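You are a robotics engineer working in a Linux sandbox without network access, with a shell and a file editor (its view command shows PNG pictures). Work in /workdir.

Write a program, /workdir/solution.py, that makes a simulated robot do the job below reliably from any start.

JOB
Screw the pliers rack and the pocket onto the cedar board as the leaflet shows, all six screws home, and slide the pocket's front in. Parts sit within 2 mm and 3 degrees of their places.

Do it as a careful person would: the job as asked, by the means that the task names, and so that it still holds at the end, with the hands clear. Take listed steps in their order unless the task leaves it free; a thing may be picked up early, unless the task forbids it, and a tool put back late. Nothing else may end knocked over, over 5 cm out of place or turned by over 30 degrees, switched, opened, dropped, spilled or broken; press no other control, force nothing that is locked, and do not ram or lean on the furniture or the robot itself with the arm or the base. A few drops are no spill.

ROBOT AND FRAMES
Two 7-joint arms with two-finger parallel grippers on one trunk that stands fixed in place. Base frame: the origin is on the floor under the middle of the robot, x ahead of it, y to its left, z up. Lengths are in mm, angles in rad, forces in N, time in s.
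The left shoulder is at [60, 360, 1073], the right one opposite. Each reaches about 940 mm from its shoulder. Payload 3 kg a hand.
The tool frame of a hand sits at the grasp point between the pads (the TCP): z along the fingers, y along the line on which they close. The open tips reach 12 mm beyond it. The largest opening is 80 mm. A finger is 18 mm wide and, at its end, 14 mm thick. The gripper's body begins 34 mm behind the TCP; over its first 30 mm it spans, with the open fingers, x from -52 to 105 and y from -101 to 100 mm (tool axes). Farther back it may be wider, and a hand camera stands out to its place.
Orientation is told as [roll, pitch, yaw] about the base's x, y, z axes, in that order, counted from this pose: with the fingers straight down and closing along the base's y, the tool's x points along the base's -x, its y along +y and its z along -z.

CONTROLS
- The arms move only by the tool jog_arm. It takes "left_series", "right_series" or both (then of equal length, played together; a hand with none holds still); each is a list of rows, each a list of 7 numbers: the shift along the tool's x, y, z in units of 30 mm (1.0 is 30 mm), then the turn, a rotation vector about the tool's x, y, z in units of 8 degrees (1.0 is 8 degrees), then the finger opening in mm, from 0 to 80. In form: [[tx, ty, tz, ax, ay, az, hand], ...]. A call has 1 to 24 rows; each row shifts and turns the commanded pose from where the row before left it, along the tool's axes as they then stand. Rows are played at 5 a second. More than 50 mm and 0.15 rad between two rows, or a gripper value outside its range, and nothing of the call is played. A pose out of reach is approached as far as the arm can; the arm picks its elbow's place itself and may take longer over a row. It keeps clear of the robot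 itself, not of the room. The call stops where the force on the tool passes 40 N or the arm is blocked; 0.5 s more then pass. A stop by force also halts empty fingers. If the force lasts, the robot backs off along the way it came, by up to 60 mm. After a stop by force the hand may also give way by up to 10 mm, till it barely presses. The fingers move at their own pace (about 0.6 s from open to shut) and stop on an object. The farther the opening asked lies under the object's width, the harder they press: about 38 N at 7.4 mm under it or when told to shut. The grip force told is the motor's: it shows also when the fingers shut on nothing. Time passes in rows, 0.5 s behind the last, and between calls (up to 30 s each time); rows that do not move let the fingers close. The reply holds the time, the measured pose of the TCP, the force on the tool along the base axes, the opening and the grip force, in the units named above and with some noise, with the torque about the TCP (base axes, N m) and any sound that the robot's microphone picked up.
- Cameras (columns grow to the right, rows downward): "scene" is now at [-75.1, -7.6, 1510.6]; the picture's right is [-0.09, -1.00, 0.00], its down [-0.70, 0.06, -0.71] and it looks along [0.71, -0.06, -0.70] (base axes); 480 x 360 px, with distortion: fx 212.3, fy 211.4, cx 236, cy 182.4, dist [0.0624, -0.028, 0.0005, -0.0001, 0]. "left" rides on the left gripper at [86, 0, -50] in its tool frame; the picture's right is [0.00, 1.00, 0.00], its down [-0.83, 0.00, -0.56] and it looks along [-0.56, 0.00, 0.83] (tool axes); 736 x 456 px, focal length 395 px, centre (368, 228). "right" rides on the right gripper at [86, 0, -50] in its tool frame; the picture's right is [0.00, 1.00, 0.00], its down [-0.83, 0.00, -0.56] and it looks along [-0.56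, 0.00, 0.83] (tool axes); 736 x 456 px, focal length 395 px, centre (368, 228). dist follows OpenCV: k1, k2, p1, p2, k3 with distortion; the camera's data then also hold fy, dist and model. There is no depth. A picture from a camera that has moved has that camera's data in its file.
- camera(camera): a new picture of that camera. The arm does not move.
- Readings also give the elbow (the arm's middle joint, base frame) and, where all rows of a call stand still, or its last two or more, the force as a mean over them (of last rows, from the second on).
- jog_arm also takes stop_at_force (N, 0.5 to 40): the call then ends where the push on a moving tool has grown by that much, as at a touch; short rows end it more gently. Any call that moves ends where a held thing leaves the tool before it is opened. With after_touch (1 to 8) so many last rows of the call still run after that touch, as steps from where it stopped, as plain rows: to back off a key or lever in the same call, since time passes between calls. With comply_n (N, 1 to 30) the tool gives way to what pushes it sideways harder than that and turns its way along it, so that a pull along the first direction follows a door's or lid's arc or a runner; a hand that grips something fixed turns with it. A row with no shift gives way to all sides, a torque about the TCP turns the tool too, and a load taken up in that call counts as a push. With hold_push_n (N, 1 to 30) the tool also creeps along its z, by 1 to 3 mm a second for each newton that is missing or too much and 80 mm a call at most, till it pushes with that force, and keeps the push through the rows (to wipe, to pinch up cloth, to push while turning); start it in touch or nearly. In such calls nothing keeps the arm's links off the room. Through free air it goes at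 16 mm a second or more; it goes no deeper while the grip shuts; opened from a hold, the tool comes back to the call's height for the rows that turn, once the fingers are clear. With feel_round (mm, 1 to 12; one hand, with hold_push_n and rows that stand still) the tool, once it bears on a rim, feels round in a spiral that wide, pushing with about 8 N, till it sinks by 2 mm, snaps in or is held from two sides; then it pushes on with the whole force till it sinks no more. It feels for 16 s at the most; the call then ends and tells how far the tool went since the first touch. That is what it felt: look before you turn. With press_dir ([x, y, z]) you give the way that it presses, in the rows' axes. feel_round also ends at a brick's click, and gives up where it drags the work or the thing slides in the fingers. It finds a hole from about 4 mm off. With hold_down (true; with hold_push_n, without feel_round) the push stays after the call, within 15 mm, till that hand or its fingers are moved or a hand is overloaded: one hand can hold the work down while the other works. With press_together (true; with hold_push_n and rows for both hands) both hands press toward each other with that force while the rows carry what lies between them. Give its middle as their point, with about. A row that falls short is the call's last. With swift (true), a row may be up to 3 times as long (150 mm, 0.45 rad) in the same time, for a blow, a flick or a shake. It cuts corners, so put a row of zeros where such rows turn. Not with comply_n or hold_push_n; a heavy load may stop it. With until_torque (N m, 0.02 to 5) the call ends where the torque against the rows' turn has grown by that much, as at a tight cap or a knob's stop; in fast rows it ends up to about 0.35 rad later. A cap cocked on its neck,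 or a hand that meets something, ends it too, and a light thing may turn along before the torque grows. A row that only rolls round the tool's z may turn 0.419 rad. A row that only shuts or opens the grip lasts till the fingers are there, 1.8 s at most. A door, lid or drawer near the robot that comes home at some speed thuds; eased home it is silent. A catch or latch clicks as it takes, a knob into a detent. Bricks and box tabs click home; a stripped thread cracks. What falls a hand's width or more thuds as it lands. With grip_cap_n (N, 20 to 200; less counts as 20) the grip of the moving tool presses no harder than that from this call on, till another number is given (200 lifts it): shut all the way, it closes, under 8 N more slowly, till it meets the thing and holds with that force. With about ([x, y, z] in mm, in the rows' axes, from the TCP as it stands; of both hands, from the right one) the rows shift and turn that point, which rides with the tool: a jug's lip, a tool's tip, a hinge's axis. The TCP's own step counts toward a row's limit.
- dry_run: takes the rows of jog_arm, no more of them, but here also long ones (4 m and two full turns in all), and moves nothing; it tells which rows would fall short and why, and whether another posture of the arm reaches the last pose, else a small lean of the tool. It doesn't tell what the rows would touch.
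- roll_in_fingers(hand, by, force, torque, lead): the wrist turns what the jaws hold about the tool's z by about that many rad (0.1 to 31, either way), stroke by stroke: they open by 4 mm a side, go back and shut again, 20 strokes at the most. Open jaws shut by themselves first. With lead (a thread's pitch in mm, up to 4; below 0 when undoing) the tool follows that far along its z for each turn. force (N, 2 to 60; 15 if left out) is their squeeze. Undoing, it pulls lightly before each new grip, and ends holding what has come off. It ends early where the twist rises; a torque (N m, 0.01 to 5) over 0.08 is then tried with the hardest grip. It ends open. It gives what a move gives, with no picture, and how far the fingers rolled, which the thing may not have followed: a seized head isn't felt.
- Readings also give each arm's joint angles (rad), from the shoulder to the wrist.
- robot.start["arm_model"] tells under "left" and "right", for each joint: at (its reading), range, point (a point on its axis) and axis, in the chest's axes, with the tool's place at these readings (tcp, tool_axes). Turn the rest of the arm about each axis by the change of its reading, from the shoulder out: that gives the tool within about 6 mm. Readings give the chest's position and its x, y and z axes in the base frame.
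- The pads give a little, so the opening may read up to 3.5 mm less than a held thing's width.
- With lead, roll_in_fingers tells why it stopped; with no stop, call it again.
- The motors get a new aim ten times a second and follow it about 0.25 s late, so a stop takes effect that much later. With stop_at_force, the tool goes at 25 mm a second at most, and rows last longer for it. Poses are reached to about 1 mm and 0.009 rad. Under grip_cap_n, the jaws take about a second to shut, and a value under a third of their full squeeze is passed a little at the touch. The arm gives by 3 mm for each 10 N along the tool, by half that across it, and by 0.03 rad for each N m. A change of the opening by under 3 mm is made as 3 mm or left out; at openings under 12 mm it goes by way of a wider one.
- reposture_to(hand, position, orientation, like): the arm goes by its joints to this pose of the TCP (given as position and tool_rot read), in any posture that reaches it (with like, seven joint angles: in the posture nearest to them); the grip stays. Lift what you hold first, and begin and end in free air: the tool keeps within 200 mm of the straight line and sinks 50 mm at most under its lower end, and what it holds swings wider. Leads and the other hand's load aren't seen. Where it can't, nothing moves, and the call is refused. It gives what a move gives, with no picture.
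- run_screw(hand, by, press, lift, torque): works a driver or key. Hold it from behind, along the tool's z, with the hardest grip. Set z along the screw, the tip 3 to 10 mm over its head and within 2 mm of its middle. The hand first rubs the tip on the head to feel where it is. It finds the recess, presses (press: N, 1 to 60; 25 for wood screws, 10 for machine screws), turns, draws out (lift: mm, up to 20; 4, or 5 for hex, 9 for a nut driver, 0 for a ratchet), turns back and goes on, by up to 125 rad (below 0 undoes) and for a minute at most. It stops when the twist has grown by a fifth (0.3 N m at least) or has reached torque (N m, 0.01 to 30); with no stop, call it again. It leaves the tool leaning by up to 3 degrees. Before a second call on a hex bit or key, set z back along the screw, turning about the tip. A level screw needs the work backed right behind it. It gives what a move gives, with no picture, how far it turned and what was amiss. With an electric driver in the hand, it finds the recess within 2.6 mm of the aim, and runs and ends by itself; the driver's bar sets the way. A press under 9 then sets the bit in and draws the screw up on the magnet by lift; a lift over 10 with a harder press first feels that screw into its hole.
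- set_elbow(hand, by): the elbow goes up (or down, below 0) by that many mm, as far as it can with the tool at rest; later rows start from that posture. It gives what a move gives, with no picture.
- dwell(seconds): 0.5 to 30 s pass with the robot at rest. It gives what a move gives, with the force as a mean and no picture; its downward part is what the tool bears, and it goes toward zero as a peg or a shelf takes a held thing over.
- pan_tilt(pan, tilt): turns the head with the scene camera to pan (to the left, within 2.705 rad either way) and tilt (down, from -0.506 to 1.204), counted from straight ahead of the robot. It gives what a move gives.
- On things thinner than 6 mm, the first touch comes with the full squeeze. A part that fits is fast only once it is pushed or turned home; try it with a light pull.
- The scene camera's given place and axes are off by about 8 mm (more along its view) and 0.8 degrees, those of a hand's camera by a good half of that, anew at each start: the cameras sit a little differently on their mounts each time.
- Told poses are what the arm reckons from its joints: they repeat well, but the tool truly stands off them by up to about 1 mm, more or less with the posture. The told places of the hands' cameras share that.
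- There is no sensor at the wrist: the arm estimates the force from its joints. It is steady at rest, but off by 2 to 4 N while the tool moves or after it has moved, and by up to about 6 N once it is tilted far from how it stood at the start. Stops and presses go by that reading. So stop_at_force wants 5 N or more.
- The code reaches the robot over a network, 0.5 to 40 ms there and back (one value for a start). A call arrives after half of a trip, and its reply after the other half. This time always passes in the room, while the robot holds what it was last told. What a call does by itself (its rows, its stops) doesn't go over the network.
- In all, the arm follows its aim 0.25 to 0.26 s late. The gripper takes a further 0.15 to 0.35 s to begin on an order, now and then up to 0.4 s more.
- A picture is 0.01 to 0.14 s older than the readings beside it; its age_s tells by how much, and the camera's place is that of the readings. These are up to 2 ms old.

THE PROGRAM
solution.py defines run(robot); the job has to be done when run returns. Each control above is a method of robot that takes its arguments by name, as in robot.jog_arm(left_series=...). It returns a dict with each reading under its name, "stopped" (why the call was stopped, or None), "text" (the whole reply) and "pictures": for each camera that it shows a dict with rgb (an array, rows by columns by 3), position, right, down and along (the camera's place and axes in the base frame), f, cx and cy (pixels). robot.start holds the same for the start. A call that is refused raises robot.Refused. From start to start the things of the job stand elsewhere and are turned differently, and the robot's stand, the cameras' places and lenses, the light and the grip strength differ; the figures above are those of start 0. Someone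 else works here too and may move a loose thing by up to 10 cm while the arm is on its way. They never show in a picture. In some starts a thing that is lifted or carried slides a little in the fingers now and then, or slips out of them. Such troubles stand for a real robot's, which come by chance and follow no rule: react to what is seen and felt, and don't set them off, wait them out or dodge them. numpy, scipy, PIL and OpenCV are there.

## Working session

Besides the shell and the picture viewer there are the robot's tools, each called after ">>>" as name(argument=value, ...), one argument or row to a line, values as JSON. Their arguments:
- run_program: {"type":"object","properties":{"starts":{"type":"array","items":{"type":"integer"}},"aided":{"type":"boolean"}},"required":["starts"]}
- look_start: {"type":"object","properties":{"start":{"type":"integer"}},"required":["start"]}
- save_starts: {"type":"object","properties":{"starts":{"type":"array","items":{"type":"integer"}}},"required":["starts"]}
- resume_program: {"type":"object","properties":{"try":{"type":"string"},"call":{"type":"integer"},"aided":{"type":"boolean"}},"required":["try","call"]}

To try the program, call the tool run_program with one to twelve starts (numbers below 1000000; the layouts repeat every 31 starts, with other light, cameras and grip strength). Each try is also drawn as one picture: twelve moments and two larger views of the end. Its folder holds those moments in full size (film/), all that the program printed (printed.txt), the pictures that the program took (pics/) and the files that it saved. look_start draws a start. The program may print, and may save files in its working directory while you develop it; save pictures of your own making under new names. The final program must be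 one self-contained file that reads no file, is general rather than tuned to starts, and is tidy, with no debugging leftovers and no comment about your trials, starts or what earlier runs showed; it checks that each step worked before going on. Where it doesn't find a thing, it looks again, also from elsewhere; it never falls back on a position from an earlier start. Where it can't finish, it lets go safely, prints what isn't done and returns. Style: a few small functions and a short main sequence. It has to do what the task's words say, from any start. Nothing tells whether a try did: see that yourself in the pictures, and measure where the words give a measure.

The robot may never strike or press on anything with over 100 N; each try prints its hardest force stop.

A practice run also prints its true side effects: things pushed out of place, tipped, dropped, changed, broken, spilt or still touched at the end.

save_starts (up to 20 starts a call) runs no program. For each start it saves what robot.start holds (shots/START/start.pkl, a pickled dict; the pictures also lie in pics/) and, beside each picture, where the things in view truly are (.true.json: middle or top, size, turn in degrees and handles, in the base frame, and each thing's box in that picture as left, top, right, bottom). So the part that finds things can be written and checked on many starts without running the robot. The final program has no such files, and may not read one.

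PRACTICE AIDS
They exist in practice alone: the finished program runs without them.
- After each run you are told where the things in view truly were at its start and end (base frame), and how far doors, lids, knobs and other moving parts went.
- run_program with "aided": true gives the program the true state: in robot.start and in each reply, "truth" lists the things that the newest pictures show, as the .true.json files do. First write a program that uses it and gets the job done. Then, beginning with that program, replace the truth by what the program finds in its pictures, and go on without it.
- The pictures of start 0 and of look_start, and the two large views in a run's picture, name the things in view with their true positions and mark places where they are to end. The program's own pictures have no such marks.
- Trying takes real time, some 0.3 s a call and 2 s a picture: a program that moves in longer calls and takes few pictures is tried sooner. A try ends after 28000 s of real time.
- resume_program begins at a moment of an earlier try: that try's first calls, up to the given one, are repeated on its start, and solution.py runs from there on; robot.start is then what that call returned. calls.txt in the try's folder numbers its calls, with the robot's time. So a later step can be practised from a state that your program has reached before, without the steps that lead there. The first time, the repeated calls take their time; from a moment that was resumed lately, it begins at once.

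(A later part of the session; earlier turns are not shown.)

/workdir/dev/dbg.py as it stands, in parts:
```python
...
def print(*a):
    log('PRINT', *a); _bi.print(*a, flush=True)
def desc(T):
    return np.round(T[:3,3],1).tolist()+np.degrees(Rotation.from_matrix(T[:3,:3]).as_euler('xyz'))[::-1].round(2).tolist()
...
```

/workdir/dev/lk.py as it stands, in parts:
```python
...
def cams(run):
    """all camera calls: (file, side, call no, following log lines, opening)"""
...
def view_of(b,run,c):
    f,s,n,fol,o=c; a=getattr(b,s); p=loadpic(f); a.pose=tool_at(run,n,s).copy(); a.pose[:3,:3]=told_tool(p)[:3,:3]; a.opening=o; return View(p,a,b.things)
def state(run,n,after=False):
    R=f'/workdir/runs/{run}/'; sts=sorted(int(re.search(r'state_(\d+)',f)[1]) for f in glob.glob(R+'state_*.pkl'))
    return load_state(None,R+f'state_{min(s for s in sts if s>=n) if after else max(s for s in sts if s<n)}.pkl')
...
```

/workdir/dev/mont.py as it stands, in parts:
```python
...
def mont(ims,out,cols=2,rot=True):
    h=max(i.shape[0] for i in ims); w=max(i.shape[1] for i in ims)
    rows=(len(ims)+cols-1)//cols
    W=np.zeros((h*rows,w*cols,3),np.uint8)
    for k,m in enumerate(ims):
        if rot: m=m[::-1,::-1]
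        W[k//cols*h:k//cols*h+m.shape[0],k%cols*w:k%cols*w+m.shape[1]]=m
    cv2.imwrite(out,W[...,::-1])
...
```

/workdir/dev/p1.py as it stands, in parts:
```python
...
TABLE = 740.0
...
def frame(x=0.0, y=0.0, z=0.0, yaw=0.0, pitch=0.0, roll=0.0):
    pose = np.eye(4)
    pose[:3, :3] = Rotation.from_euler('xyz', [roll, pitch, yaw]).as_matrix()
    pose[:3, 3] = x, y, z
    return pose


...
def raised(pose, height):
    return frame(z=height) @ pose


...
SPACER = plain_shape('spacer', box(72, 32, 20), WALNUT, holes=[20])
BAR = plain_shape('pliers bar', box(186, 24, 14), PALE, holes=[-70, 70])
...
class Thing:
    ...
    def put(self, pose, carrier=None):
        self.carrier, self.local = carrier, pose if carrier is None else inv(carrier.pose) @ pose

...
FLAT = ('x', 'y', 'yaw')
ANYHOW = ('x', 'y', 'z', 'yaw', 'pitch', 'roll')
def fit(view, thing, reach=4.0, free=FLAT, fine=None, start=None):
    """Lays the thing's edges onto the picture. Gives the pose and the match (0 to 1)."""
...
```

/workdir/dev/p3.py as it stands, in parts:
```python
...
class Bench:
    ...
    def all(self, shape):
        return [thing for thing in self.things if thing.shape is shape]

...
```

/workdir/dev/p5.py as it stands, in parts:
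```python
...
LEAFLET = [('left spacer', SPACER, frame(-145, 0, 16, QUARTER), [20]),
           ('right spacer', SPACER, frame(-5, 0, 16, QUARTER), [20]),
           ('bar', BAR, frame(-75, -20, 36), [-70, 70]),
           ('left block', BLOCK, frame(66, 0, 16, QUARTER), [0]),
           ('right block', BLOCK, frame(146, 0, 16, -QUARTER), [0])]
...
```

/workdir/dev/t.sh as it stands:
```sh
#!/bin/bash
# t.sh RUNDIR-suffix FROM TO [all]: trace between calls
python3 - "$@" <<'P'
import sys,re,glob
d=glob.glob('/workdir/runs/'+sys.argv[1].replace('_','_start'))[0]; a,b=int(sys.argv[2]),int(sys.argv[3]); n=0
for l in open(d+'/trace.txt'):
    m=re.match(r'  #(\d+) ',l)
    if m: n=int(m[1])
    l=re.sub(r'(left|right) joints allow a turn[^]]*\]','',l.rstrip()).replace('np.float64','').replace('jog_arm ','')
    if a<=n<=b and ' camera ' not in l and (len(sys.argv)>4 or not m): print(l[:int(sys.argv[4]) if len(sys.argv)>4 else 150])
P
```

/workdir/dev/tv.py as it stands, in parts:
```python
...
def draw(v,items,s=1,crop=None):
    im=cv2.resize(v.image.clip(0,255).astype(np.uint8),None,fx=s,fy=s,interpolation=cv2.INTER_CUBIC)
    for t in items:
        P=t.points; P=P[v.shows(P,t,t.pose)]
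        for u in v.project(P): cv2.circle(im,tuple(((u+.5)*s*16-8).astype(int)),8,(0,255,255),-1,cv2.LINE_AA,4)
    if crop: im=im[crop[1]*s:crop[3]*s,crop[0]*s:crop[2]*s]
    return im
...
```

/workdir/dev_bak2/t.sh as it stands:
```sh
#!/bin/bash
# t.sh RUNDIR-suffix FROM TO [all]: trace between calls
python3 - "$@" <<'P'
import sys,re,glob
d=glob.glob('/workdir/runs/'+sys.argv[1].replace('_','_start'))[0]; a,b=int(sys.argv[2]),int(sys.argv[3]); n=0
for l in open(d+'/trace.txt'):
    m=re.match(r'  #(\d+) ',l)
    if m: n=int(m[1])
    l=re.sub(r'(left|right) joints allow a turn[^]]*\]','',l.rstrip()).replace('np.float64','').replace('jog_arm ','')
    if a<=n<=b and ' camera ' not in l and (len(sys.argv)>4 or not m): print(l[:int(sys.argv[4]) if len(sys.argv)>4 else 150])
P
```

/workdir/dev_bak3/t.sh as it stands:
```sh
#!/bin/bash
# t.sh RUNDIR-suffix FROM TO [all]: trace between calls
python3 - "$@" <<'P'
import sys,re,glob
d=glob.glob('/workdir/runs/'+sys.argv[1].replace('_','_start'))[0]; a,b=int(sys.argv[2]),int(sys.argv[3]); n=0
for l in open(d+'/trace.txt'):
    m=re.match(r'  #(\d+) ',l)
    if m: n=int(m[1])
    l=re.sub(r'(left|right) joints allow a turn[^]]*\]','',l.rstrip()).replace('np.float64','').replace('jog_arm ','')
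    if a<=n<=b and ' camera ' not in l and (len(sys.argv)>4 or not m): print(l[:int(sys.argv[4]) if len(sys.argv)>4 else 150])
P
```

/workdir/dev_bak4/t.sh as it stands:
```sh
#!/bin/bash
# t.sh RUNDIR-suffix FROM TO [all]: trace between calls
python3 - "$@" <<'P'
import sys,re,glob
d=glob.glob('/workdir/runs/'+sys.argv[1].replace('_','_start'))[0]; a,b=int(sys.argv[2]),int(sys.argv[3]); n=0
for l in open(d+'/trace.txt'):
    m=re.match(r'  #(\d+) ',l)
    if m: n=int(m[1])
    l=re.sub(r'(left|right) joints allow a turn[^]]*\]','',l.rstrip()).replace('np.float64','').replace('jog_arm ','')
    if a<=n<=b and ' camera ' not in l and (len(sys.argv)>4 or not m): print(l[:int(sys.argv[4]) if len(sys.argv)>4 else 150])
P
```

View /workdir/pics/m.png

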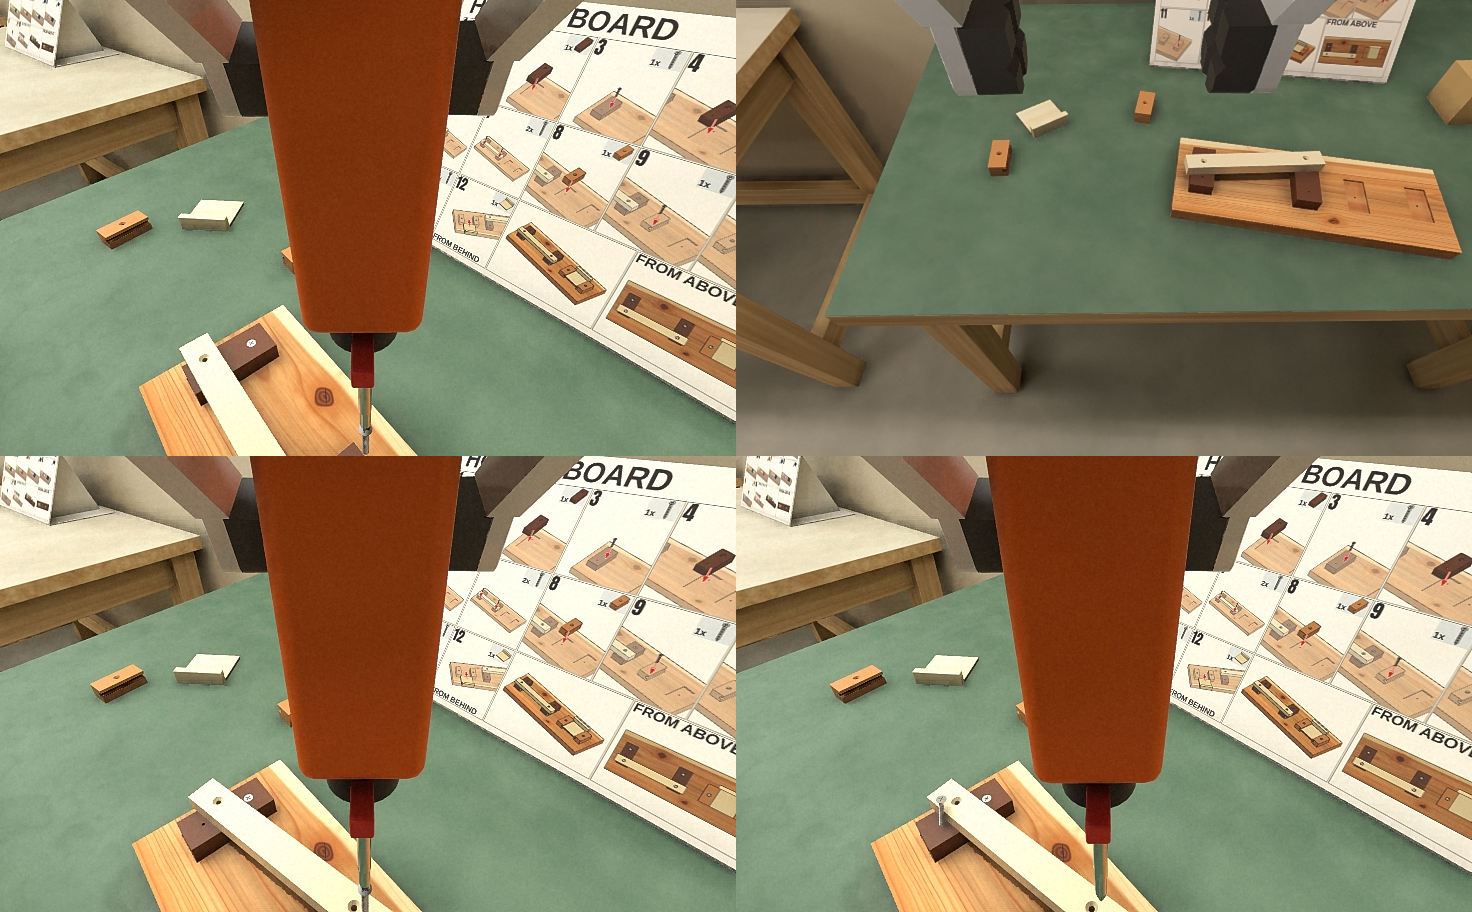

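```bash
cd /workdir; dev/t.sh 037_131 273 289 600 | grep "^  #" | sed 's/ J\[[^]]*\]//; s/, .press_dir.: \[[^]]*\]//; s/t=[0-9.]* |//' | cut -c1-330; echo; dev/t.sh 037_133 283 296 600 | sed 's/ J\[[^]]*\]//; s/, .press_dir.: \[[^]]*\]//; s/t=[0-9.]* |//' | cut -c1-330
```

```text
  #273 {'right': 23, 'stop_at_force': 7}  [698.1, 132.2, 1002.8] [-0.001, -0.316, 0.663] F[-0.4, 0.2, 0.4] T[-0.04, -0.1, 0.02] o42.0 g44.6  stopped in row 15 (right hand): the force on the tool changed by as much as was asked; the commanded pose now lies on the row's line, as far along as the tool got
  #274 {'right': 6, 'hold_push_n': 13}  [697.9, 132.9, 999.3] [-0.002, -0.324, 0.665] F[1.1, -1.1, 6.5] T[0.13, -0.09, 0.19] o42.0 g44.8 
  #275 {'right': 6, 'hold_push_n': 13}  [698.2, 133.1, 999.2] [-0.007, -0.326, 0.667] F[0.1, -0.6, 8.5] T[-0.01, -0.47, 0.1] o42.0 g45.1 
  #276 {'right': 3, 'hold_push_n': 10, 'feel_round': 3}  [698.9, 131.2, 997.2] [0.01, -0.325, 0.651] F[-0.6, 2.0, 3.8] T[0.58, -0.06, 0.11] o42.0 g45.6  the right tool went since the first touch: [0.5, -2.0, -2.1]
  #277 {'right': 6, 'hold_push_n': 13}  [698.9, 131.0, 996.5] [0.012, -0.327, 0.663] F[-1.3, 1.5, 9.1] T[0.46, -0.11, 0.14] o42.0 g45.3 
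  #278 {'right': 6, 'hold_push_n': 19}  [698.6, 130.3, 994.2] [0.012, -0.326, 0.665] F[-2.0, 2.2, 13.3] T[0.34, -0.07, 0.2] o42.0 g44.6 
  #279 {'right': 6, 'hold_push_n': 19}  [698.8, 131.2, 992.0] [0.011, -0.324, 0.667] F[-1.8, 1.5, 14.6] T[0.22, 0.07, 0.24] o42.0 g45.4 
  #280 {'right': 6, 'hold_push_n': 19}  [698.7, 130.9, 990.9] [0.011, -0.326, 0.668] F[-1.7, 1.1, 15.5] T[0.26, 0.11, 0.29] o42.0 g45.1 
  #281 {'right': 6, 'hold_push_n': 19}  [699.1, 130.5, 989.4] [0.014, -0.326, 0.668] F[-2.0, 0.9, 14.0] T[0.38, 0.09, 0.28] o42.0 g45.5 
  #282 {'right': 6, 'hold_push_n': 19}  [698.6, 130.9, 988.6] [0.01, -0.326, 0.67] F[-2.0, 0.6, 14.6] T[0.34, 0.06, 0.29] o42.0 g44.7 
  #283 {'right': 6, 'hold_push_n': 29}  [699.4, 130.4, 987.2] [0.005, -0.332, 0.669] F[-3.2, -0.2, 28.6] T[0.52, 0.66, 0.23] o42.0 g45.2  heard: crack
  #284 {'right': 6, 'hold_push_n': 29}  [699.2, 131.3, 985.6] [0.014, -0.337, 0.661] F[-1.5, 2.7, 25.0] T[0.16, -0.2, 0.0] o42.0 g45.7 
  #285 {'right': 6, 'hold_push_n': 29}  [699.8, 129.9, 974.9] [0.007, -0.335, 0.663] F[-1.5, 2.1, 13.4] T[0.24, -0.32, -0.14] o42.0 g44.3 
  #286 {'left': 3}  [559.9, 449.1, 1080.6] [0.0, 0.002, -0.002] F[0.7, -0.7, -1.3] T[0.12, 0.16, -0.12] o43.1 g0.0 
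  #287 {'left': 5}  [560.2, 448.8, 1130.6] [0.0, 0.002, -0.004] F[1.6, -1.0, -1.2] T[0.06, 0.29, -0.02] o43.1 g0.1 
  #288 {'right': 5}  [699.4, 129.8, 1010.0] [0.0, -0.315, 0.665] F[-0.9, 0.0, -1.9] T[-0.03, -0.19, -0.05] o42.0 g44.6 
  #289 {'left': 14, 'right': 14}  [420.4, 260.2, 1139.5] [0.0, 0.002, -0.004] F[1.3, -3.1, 0.1] T[0.36, 0.08, -0.02] o43.1 g0.1 | [420.6, -260.7, 1139.4] [-0.003, -0.002, 0.004] F[0.3, 1.5, -2.6] T[-0.18, -0.04, 0.05] o42.0 g45.2 J[0.1, -0.6, 0.1, 2.5, 0.1, 1.3, 0.2]  

driver [0.5, -0.5, -0.4, 0.0, -0.13, -0.18] tip in tool [85.71, 0.22, 177.16]
confirm board [669.0, 27.8, 740.8, -91.19] [0.76 0.   0.68 0.77]
  #284 {'right': 8}  [649.7, 33.8, 1024.9] [0.002, -0.449, 0.594] F[-1.8, 0.4, -0.6] T[0.11, -0.21, -0.02] o41.9 g30.0 
  #285 {'right': 3}  [649.2, 32.3, 1019.1] [0.002, -0.448, 0.602] F[-2.4, -0.2, 0.3] T[0.0, -0.3, -0.07] o41.9 g29.4 
   settle [ 0.68  0.69 -0.53] 0.0
  #286 {'right': 4}  [650.0, 32.5, 1017.5] [0.002, -0.448, 0.602] F[-1.4, -1.5, -1.2] T[0.1, -0.18, -0.02] o41.9 g29.9 
   settle [-0.12  0.49  1.07] 0.0
  #287 {'right': 5}  [649.6, 32.8, 1018.7] [0.002, -0.448, 0.602] F[-0.7, -2.0, -1.9] T[0.2, -0.15, 0.11] o41.9 g29.2 
   settle [ 0.28  0.19 -0.13] 0.0
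  #288 {'right': 24, 'stop_at_force': 7}  [650.0, 33.5, 1002.3] [0.002, -0.448, 0.602] F[0.1, -0.7, 0.8] T[0.08, 0.0, 0.07] o41.9 g30.1  stopped in row 15 (right hand): the force on the tool changed by as much as was asked; the commanded pose now lies on the row's line, as far along as the tool got
   rests [ 0.1  0.5 14.7]
  #289 {'right': 6, 'hold_push_n': 13}  [650.5, 33.0, 1001.7] [-0.002, -0.463, 0.602] F[-0.8, -1.2, 10.2] T[0.09, -0.44, 0.06] o41.9 g30.4 
   driving 13 [ 3.5  1.1 14.1] 0
  #290 {'right': 6, 'hold_push_n': 13}  [650.3, 32.6, 1001.6] [-0.003, -0.455, 0.602] F[-1.8, -2.3, 10.4] T[-0.02, -0.28, 0.05] o41.9 g29.9 
   driving 13 [ 2.1 -0.3 14. ] 0
  #291 {'right': 3, 'hold_push_n': 10, 'feel_round': 3}  [650.3, 34.2, 972.2] [0.07, -0.476, 0.58] F[-1.5, -0.2, -2.2] T[0.07, -0.12, 0.08] o41.9 g30.6  the right tool went since the first touch: [0.2, 1.9, -29.3] stopped in row 3 (right hand): it sank and bears again, or is held from two sides; the commanded pose is now the mea
   felt [ -1.7  14.2 -14.9]
  #292 {'right': 6, 'hold_push_n': 13}  [651.8, 34.1, 972.3] [0.066, -0.487, 0.581] F[-0.6, -1.2, 9.5] T[0.04, -0.14, 0.16] o41.9 g30.0 
   driving 13 [  2.   14.7 -14.8] 0
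  #293 {'right': 6, 'hold_push_n': 19}  [651.8, 33.5, 971.6] [0.066, -0.492, 0.583] F[-1.3, -2.2, 15.8] T[0.03, -0.19, 0.16] o41.9 g29.5 
   driving 19 [  2.8  14.6 -15.5] 0
  #294 {'right': 6, 'hold_push_n': 29}  [652.8, 33.5, 971.6] [0.063, -0.501, 0.585] F[-1.2, -3.2, 25.7] T[0.06, -0.25, 0.2] o41.9 g30.5 
   driving 29 [  5.5  15.2 -15.4] 0
screwed [-12.4]
  #295 {'right': 7}  [651.6, 34.1, 1021.3] [0.066, -0.481, 0.609] F[-1.6, -1.3, -1.9] T[0.28, -0.12, 0.02] o41.9 g29.4 
  #296 {'right': 8}  [614.1, -152.3, 1040.1] [0.007, -0.447, 0.593] F[-2.9, -1.0, -1.0] T[0.15, 0.03, 0.06] o41.9 g30.0 
```

```bash
cd /workdir; grep -c "crack" runs/0[23]*/trace.txt | grep -v ":0"; grep -ho "heard: [a-z ,]*" runs/0[23]*/trace.txt | cut -c1-25 | sort | uniq -c; cat > dev/drv.py <<'E'
import re,glob,sys
for f in sorted(sum([glob.glob('/workdir/runs/%s*/trace.txt'%a.replace('_','_start')) for a in sys.argv[1:]],[])):
    print('##',f.split('/')[-2]); L=open(f).read().split('\n'); o=''
    for i,l in enumerate(L):
        if l.startswith('   driving') or l.startswith('   felt'):
            p=L[i-1]; F=eval(re.search(r' F(\[.*?\])',p)[1]); T=eval(re.search(r' T(\[.*?\])',p)[1]); z=l[l.index('[')+1:l.index(']')].split()[2]
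            o+=f" {l.split()[1] if 'driv' in l else 'f'}:{z}({F[2]:.0f},{T[2]:.2f}){'*'+re.search('heard: (\\w+)',p)[1] if 'heard' in p else ''}".replace('0.','.')
        elif l.startswith('   rests'): o+=' R'+l[l.index('[')+1:l.index(']')].split()[2]
        elif l.startswith('STATE') and o: print(o); o=''
E
python3 dev/drv.py 037_131 037_133 037_137 036_146
```

```text
runs/036_start125/trace.txt:1
runs/037_start131/trace.txt:1
      2 heard: crack
      1 heard: thud stopped in ro
## 036_start146
 13:6.1(8,.07) 13:4.5(9,.10) 13:3.6(10,.13) 19:1.(14,.18) 19:-1.1(14,.25) 29:-2.(26,.49) 29:-2.(26,.47)
 R7.7 13:6.3(8,-.09) 13:4.7(9,-.02) 13:3.6(9,.04) 19:.9(14,.16) 29:-1.9(26,.56) 29:-1.9(26,.49)
 R13. 13:11.6(8,.07) 13:9.9(8,.12) 19:7.3(13,.19) 19:4.5(14,.18) 19:2.9(14,.26) 19:1.6(16,.28) 19:.4(15,.28) 29:-2.4(24,.69) 29:-2.5(26,.43)
 R27.3 R15.7 13:15.2(9,-.17) 13:15.1(9,-.18) f:15.2(6,-.17) 13:15.(11,-.12) f:11.(6,-.03) 13:9.9(9,.10) 19:7.1(13,.02) 19:5.1(14,.09) 19:3.5(14,.06) 19:2.3(14,.29) 19:1.7(15,.17) 19:.9(15,.07) 29:-1.9(22,.19) 29:-2.8(25,.35) 29:-2.8(26,.34)
 R7.5 13:6.2(9,-.08) 13:5.(9,-.06) 13:3.8(10,.06) 19:1.1(14,.12) 19:-.9(14,.16) 29:-2.(25,.59) 29:-2.(26,.55)
 R27.7 R27.6 R8. 13:6.5(8,-.22) 13:5.3(8,-.18) 13:4.3(9,.03) 13:3.4(9,.04) 19:1.5(14,-.12) 19:-.4(14,-.12) 29:-1.9(26,.64) 29:-1.9(25,.38)
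## 037_start131
 R25.7 R5.4 13:4.6(9,.12) 13:3.(9,.18) 19:.3(14,.25) 29:-3.9(24,.55) 29:-3.9(25,.62)
 R5.6 13:4.3(8,.12) 13:3.1(9,.17) 19:1.(14,.25) 19:-1.5(14,.22) 29:-4.1(25,.62) 29:-4.1(27,.63)
 R15.1 13:11.6(6,.19) 13:11.5(8,.10) f:9.5(4,.11) 13:8.8(9,.14) 19:6.5(13,.20) 19:4.3(15,.24) 19:3.2(16,.29) 19:1.7(14,.28) 19:.9(15,.29) 29:-.5(29,.23)*crack 29:-2.(25,.00) 29:-12.8(13,-.14)
 R11.3 13:1.9(9,.12) 13:1.7(9,.07) f:-32.4(-0,.09) 13:-32.4(10,.01) 19:-32.9(15,-.06) 29:-32.8(26,-.08)
 R11.3 13:1.1(8,.20) 13:8.8(8,.28) 19:6.3(14,.38) 19:4.4(14,.41) 19:2.3(14,.46) 19:1.4(14,.42) 19:.3(15,.41) 29:-2.5(23,.50) 29:-5.2(25,.68) 29:-5.2(26,.68)
 R5.6 13:4.6(9,.07) 13:3.8(9,.10) 19:1.1(14,.22) 19:-.9(13,.22) 29:-3.5(25,.66) 29:-3.5(25,.76)
 R5.9 13:4.9(8,.06) 13:3.7(8,.20) 19:1.(14,.24) 19:-1.(14,.34) 29:-3.5(27,.67) 29:-3.5(26,.56)
## 037_start133
 R5.8 13:5.1(9,-.10) 13:4.2(9,-.06) 13:3.3(10,-.05) 19:1.5(14,.06) 19:-.5(14,.16) 29:-3.8(23,.56) 29:-3.8(26,.61)
 R5.5 13:4.2(9,.04) 13:2.7(10,.08) 19:.3(14,.18) 29:-4.1(21,.52) 29:-4.1(26,.71)
 R26. R11.6 13:11.1(10,-.21) 13:11.2(10,-.07) f:8.8(6,.20) 13:8.7(9,.21) 19:6.9(14,.26) 19:5.2(14,.30) 19:4.(15,.22) 19:3.(15,.21) 19:2.5(14,.21) 19:2.(15,.22) 19:1.5(15,.24) 19:1.4(16,.24) 29:-1.4(23,.23) 29:-3.3(25,.43) 29:-3.3(26,.45)
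 R14.7 13:14.1(10,.06) 13:14.(10,.05) f:-14.9(-2,.08) 13:-14.8(10,.16) 19:-15.5(16,.16) 29:-15.4(26,.20)
## 037_start137
 R5.4 13:4.2(9,.25) 13:3.2(9,.29) 19:.8(15,.26) 29:-4.2(21,.50) 29:-4.4(24,.77)
 R6.2 13:4.9(8,.15) 13:3.5(8,.18) 19:1.(13,.27) 29:-3.7(23,.80) 29:-3.7(25,.86)
 R11.3 13:1.(8,.17) 13:8.9(9,.23) 19:6.4(13,.32) 19:3.8(14,.28) 19:1.7(15,.32) 19:.5(15,.37) 29:-2.9(23,.46) 29:-3.9(26,.62) 29:-3.9(25,.64)
 R25.8 R25.8 R14. 13:13.8(7,.09) 13:13.7(10,.08) f:13.6(7,.09) 13:13.5(10,.10) f:13.5(7,.11) 13:13.5(9,.08) f:8.4(5,.24) 13:7.7(10,.22) 19:5.2(14,.36) 19:3.3(14,.40) 19:1.9(15,.44) 19:.7(16,.52) 29:-2.6(24,.58) 29:-4.1(25,.64) 29:-4.1(26,.72)
 R6.1 13:4.4(9,.19) 13:3.6(9,.21) 19:1.5(12,.24) 19:-1.1(15,.36) 29:-3.7(26,.83) 29:-3.7(27,.79)
 R6.1 13:5.(9,.12) 13:4.(10,.14) 19:1.8(13,.11) 19:-.1(13,-.04) 29:-3.4(24,.65) 29:-3.4(26,.56)
```

```bash
cd /workdir; python3 dev/drv.py 036_125 | cut -c1-400; grep -n "crack" runs/036_start125/trace.txt | cut -c1-330;  python3 dev/drv.py 037_125 037_127 037_130 | grep -v "^ R[5-7]\.\|R2[5-7]\.[0-9]* R[5-7]\."
```

```text
## 036_start125
 R8. 13:6.6(8,.13) 13:4.6(8,.16) 13:3.5(9,.21) 19:1.3(14,.25) 19:-1.5(15,.30) 29:-1.7(25,.70)
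 R7.4 13:6.1(8,.24) 13:4.2(8,.25) 13:3.(9,.29) 19:.8(14,.32) 29:-2.(25,.74) 29:-2.(27,.77)
 R13.6 13:12.3(9,.12) 13:1.9(10,.15) 13:9.9(9,.17) 19:7.4(13,.23) 19:5.3(15,.27) 19:3.7(14,.32) 19:2.6(15,.33) 19:1.9(16,.35) 19:1.4(16,.34) 19:1.3(16,.35) 29:-1.5(23,.63) 29:-1.6(25,.65)
 R13.2 13:11.4(10,.25) 13:9.7(8,.32) 19:7.2(14,.47) 19:4.7(15,.47) 19:2.8(14,.60) 19:1.7(14,.64) 19:.9(15,.72) 29:-2.3(24,.92) 29:-2.3(26,.89)
 R7.5 13:5.9(8,.06) 13:4.5(8,.13) 13:3.3(10,.13) 19:.7(14,.20) 29:-1.9(26,.71) 29:-1.9(26,.70)
 R30.2 R7.5 13:6.1(8,.10) 13:4.1(9,.13) 13:2.8(9,.16) 19:.3(14,.23) 29:-.5(26,.69) 29:-.6(26,.70)
 13:-.7(10,.21) 19:-.7(16,.37) 29:-.9(26,.70)
 13:.3(13,.06) 19:-.(14,-.05) 29:-1.7(22,.06) 29:-5.9(23,.04)
 13:.3(9,-.12) 19:-.(15,-.20)
 13:-1.6(9,.26) 19:-1.9(14,.17)
943:  #511 jog_arm {'right': 8} t=795.4 | [667.6, -132.8, 974.9] [-0.002, -0.326, 0.354] F[1.0, 0.3, 4.8] T[0.11, 0.28, 0.04] o42.1 g41.1 J[0.3, 0.3, 0.1, 2.1, -0.1, 0.5, 0.0] right joints allow a turn about the tool's z of: [2.618, -4.363] heard: crack
## 037_start125
 R13.2 13:11.8(7,.19) 13:1.2(8,.26) 13:9.(9,.25) 19:6.5(14,.31) 19:4.2(14,.39) 19:2.7(14,.42) 19:1.6(15,.44) 19:.9(15,.43) 29:-2.1(23,.45) 29:-2.4(26,.65) 29:-2.3(26,.63)
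 R15.7 13:15.7(10,-.06) f:11.(5,.26) 13:9.8(8,.35) 19:6.9(13,.37) 19:4.5(14,.40) 19:2.8(15,.41) 19:1.4(15,.44) 19:.6(15,.46) 29:-2.4(23,.66) 29:-2.4(26,.71)
## 037_start127
 R10.5 13:8.7(8,.45) 19:5.3(13,.53) 19:2.5(15,.56) 19:.6(15,.55) 29:-2.9(22,.70) 29:-4.5(25,.87) 29:-4.5(26,.85)
 R12.2 13:8.8(8,.45) 19:5.4(12,.76) 19:2.(15,.80) 19:.(15,.96) 29:-3.8(22,1.04) 29:-5.(26,1.19) 29:-5.(25,1.18)
## 037_start130
 R11.7 13:1.7(9,.14) 13:9.3(8,.17) 19:6.7(14,.19) 19:4.5(14,.22) 19:2.9(14,.39) 19:1.6(15,.44) 19:.5(15,.46) 29:-2.5(23,.47) 29:-3.7(26,.68) 29:-3.7(26,.62)
 R14.2 13:14.2(9,.13) f:9.2(4,.29) 13:8.(9,.22) 19:5.7(13,.29) 19:2.9(14,.31) 19:1.3(14,.35) 19:.1(15,.40) 29:-3.3(23,.47) 29:-3.8(26,.77) 29:-3.8(27,.80)
```

```bash
cd /workdir/dev; cat > t_bar2.py <<'E'
from lk import *
run='037_start126'; b=state(run,176); C={c[2]:c for c in cams(run)}; bar=b.all(BAR)[0]; place=LEAFLET[2][2]; ims=[]
b0=b.board.pose
for n in (198,212):
    v=view_of(b,run,C[n]); bar.put(b0@place); b.board.put(b0)
    for dx in (-4,-2,0,2,4):
        for fine in (('z',*FLAT),ANYHOW):
            p,m=fit(v,b.board,0,fine=fine,start=b0@frame(dx)); 
            for _ in range(3): p,m=fit(v,b.board,0,fine=fine,start=p)
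            print(n,dx,desc(inv(b0)@p),round(m,2))
    p,m=fit(v,b.board,6,fine=('z',*FLAT),start=raised(b0,TABLE-b0[2,3])); b.board.put(p)
    ims.append(draw(v,[b.board]+b.all(SPACER),2))
mont(ims,'/workdir/pics/m.png',cols=1)
E
python3 t_bar2.py
```

```text
198 -4 [-4.0, 0.9, 0.8, 0.06, 0.0, 0.0] 0.66
198 -4 [-3.9, 1.1, 1.3, 0.09, -0.23, -0.39] 0.74
198 -2 [-0.6, 0.9, 0.8, 0.06, 0.0, 0.0] 0.82
198 -2 [-0.8, 1.0, 0.9, 0.06, -0.02, -0.23] 0.72
198 0 [-0.6, 0.9, 0.8, 0.06, 0.0, 0.0] 0.83
198 0 [-0.6, 0.9, 0.8, 0.06, -0.01, -0.08] 0.82
198 2 [-0.6, 0.9, 0.8, 0.06, 0.0, 0.0] 0.83
198 2 [-0.1, 1.0, 0.8, 0.06, 0.04, -0.17] 0.81
198 4 [3.6, 0.9, 0.8, 0.07, 0.0, 0.0] 0.61
198 4 [3.4, 1.0, 1.0, 0.06, -0.1, -0.29] 0.65
212 -4 [-3.8, 1.2, 0.8, 0.07, 0.0, 0.0] 0.6
212 -4 [-4.1, 1.3, 0.9, 0.06, 0.04, -0.31] 0.62
212 -2 [-2.4, 0.7, -0.3, 0.07, 0.0, 0.0] 0.37
212 -2 [-3.2, 1.3, 0.9, 0.05, -0.01, -0.23] 0.62
212 0 [-0.6, 1.2, 0.9, 0.07, 0.0, 0.0] 0.82
212 0 [-0.5, 1.2, 1.0, 0.06, -0.06, -0.14] 0.85
212 2 [-0.6, 1.2, 0.9, 0.07, 0.0, 0.0] 0.82
212 2 [1.8, 0.8, -0.4, 0.16, -0.23, -0.94] 0.46
212 4 [3.0, 0.3, -1.1, 0.1, 0.0, 0.0] 0.37
212 4 [2.0, 1.1, -0.3, 0.02, 0.13, -1.58] 0.51
```

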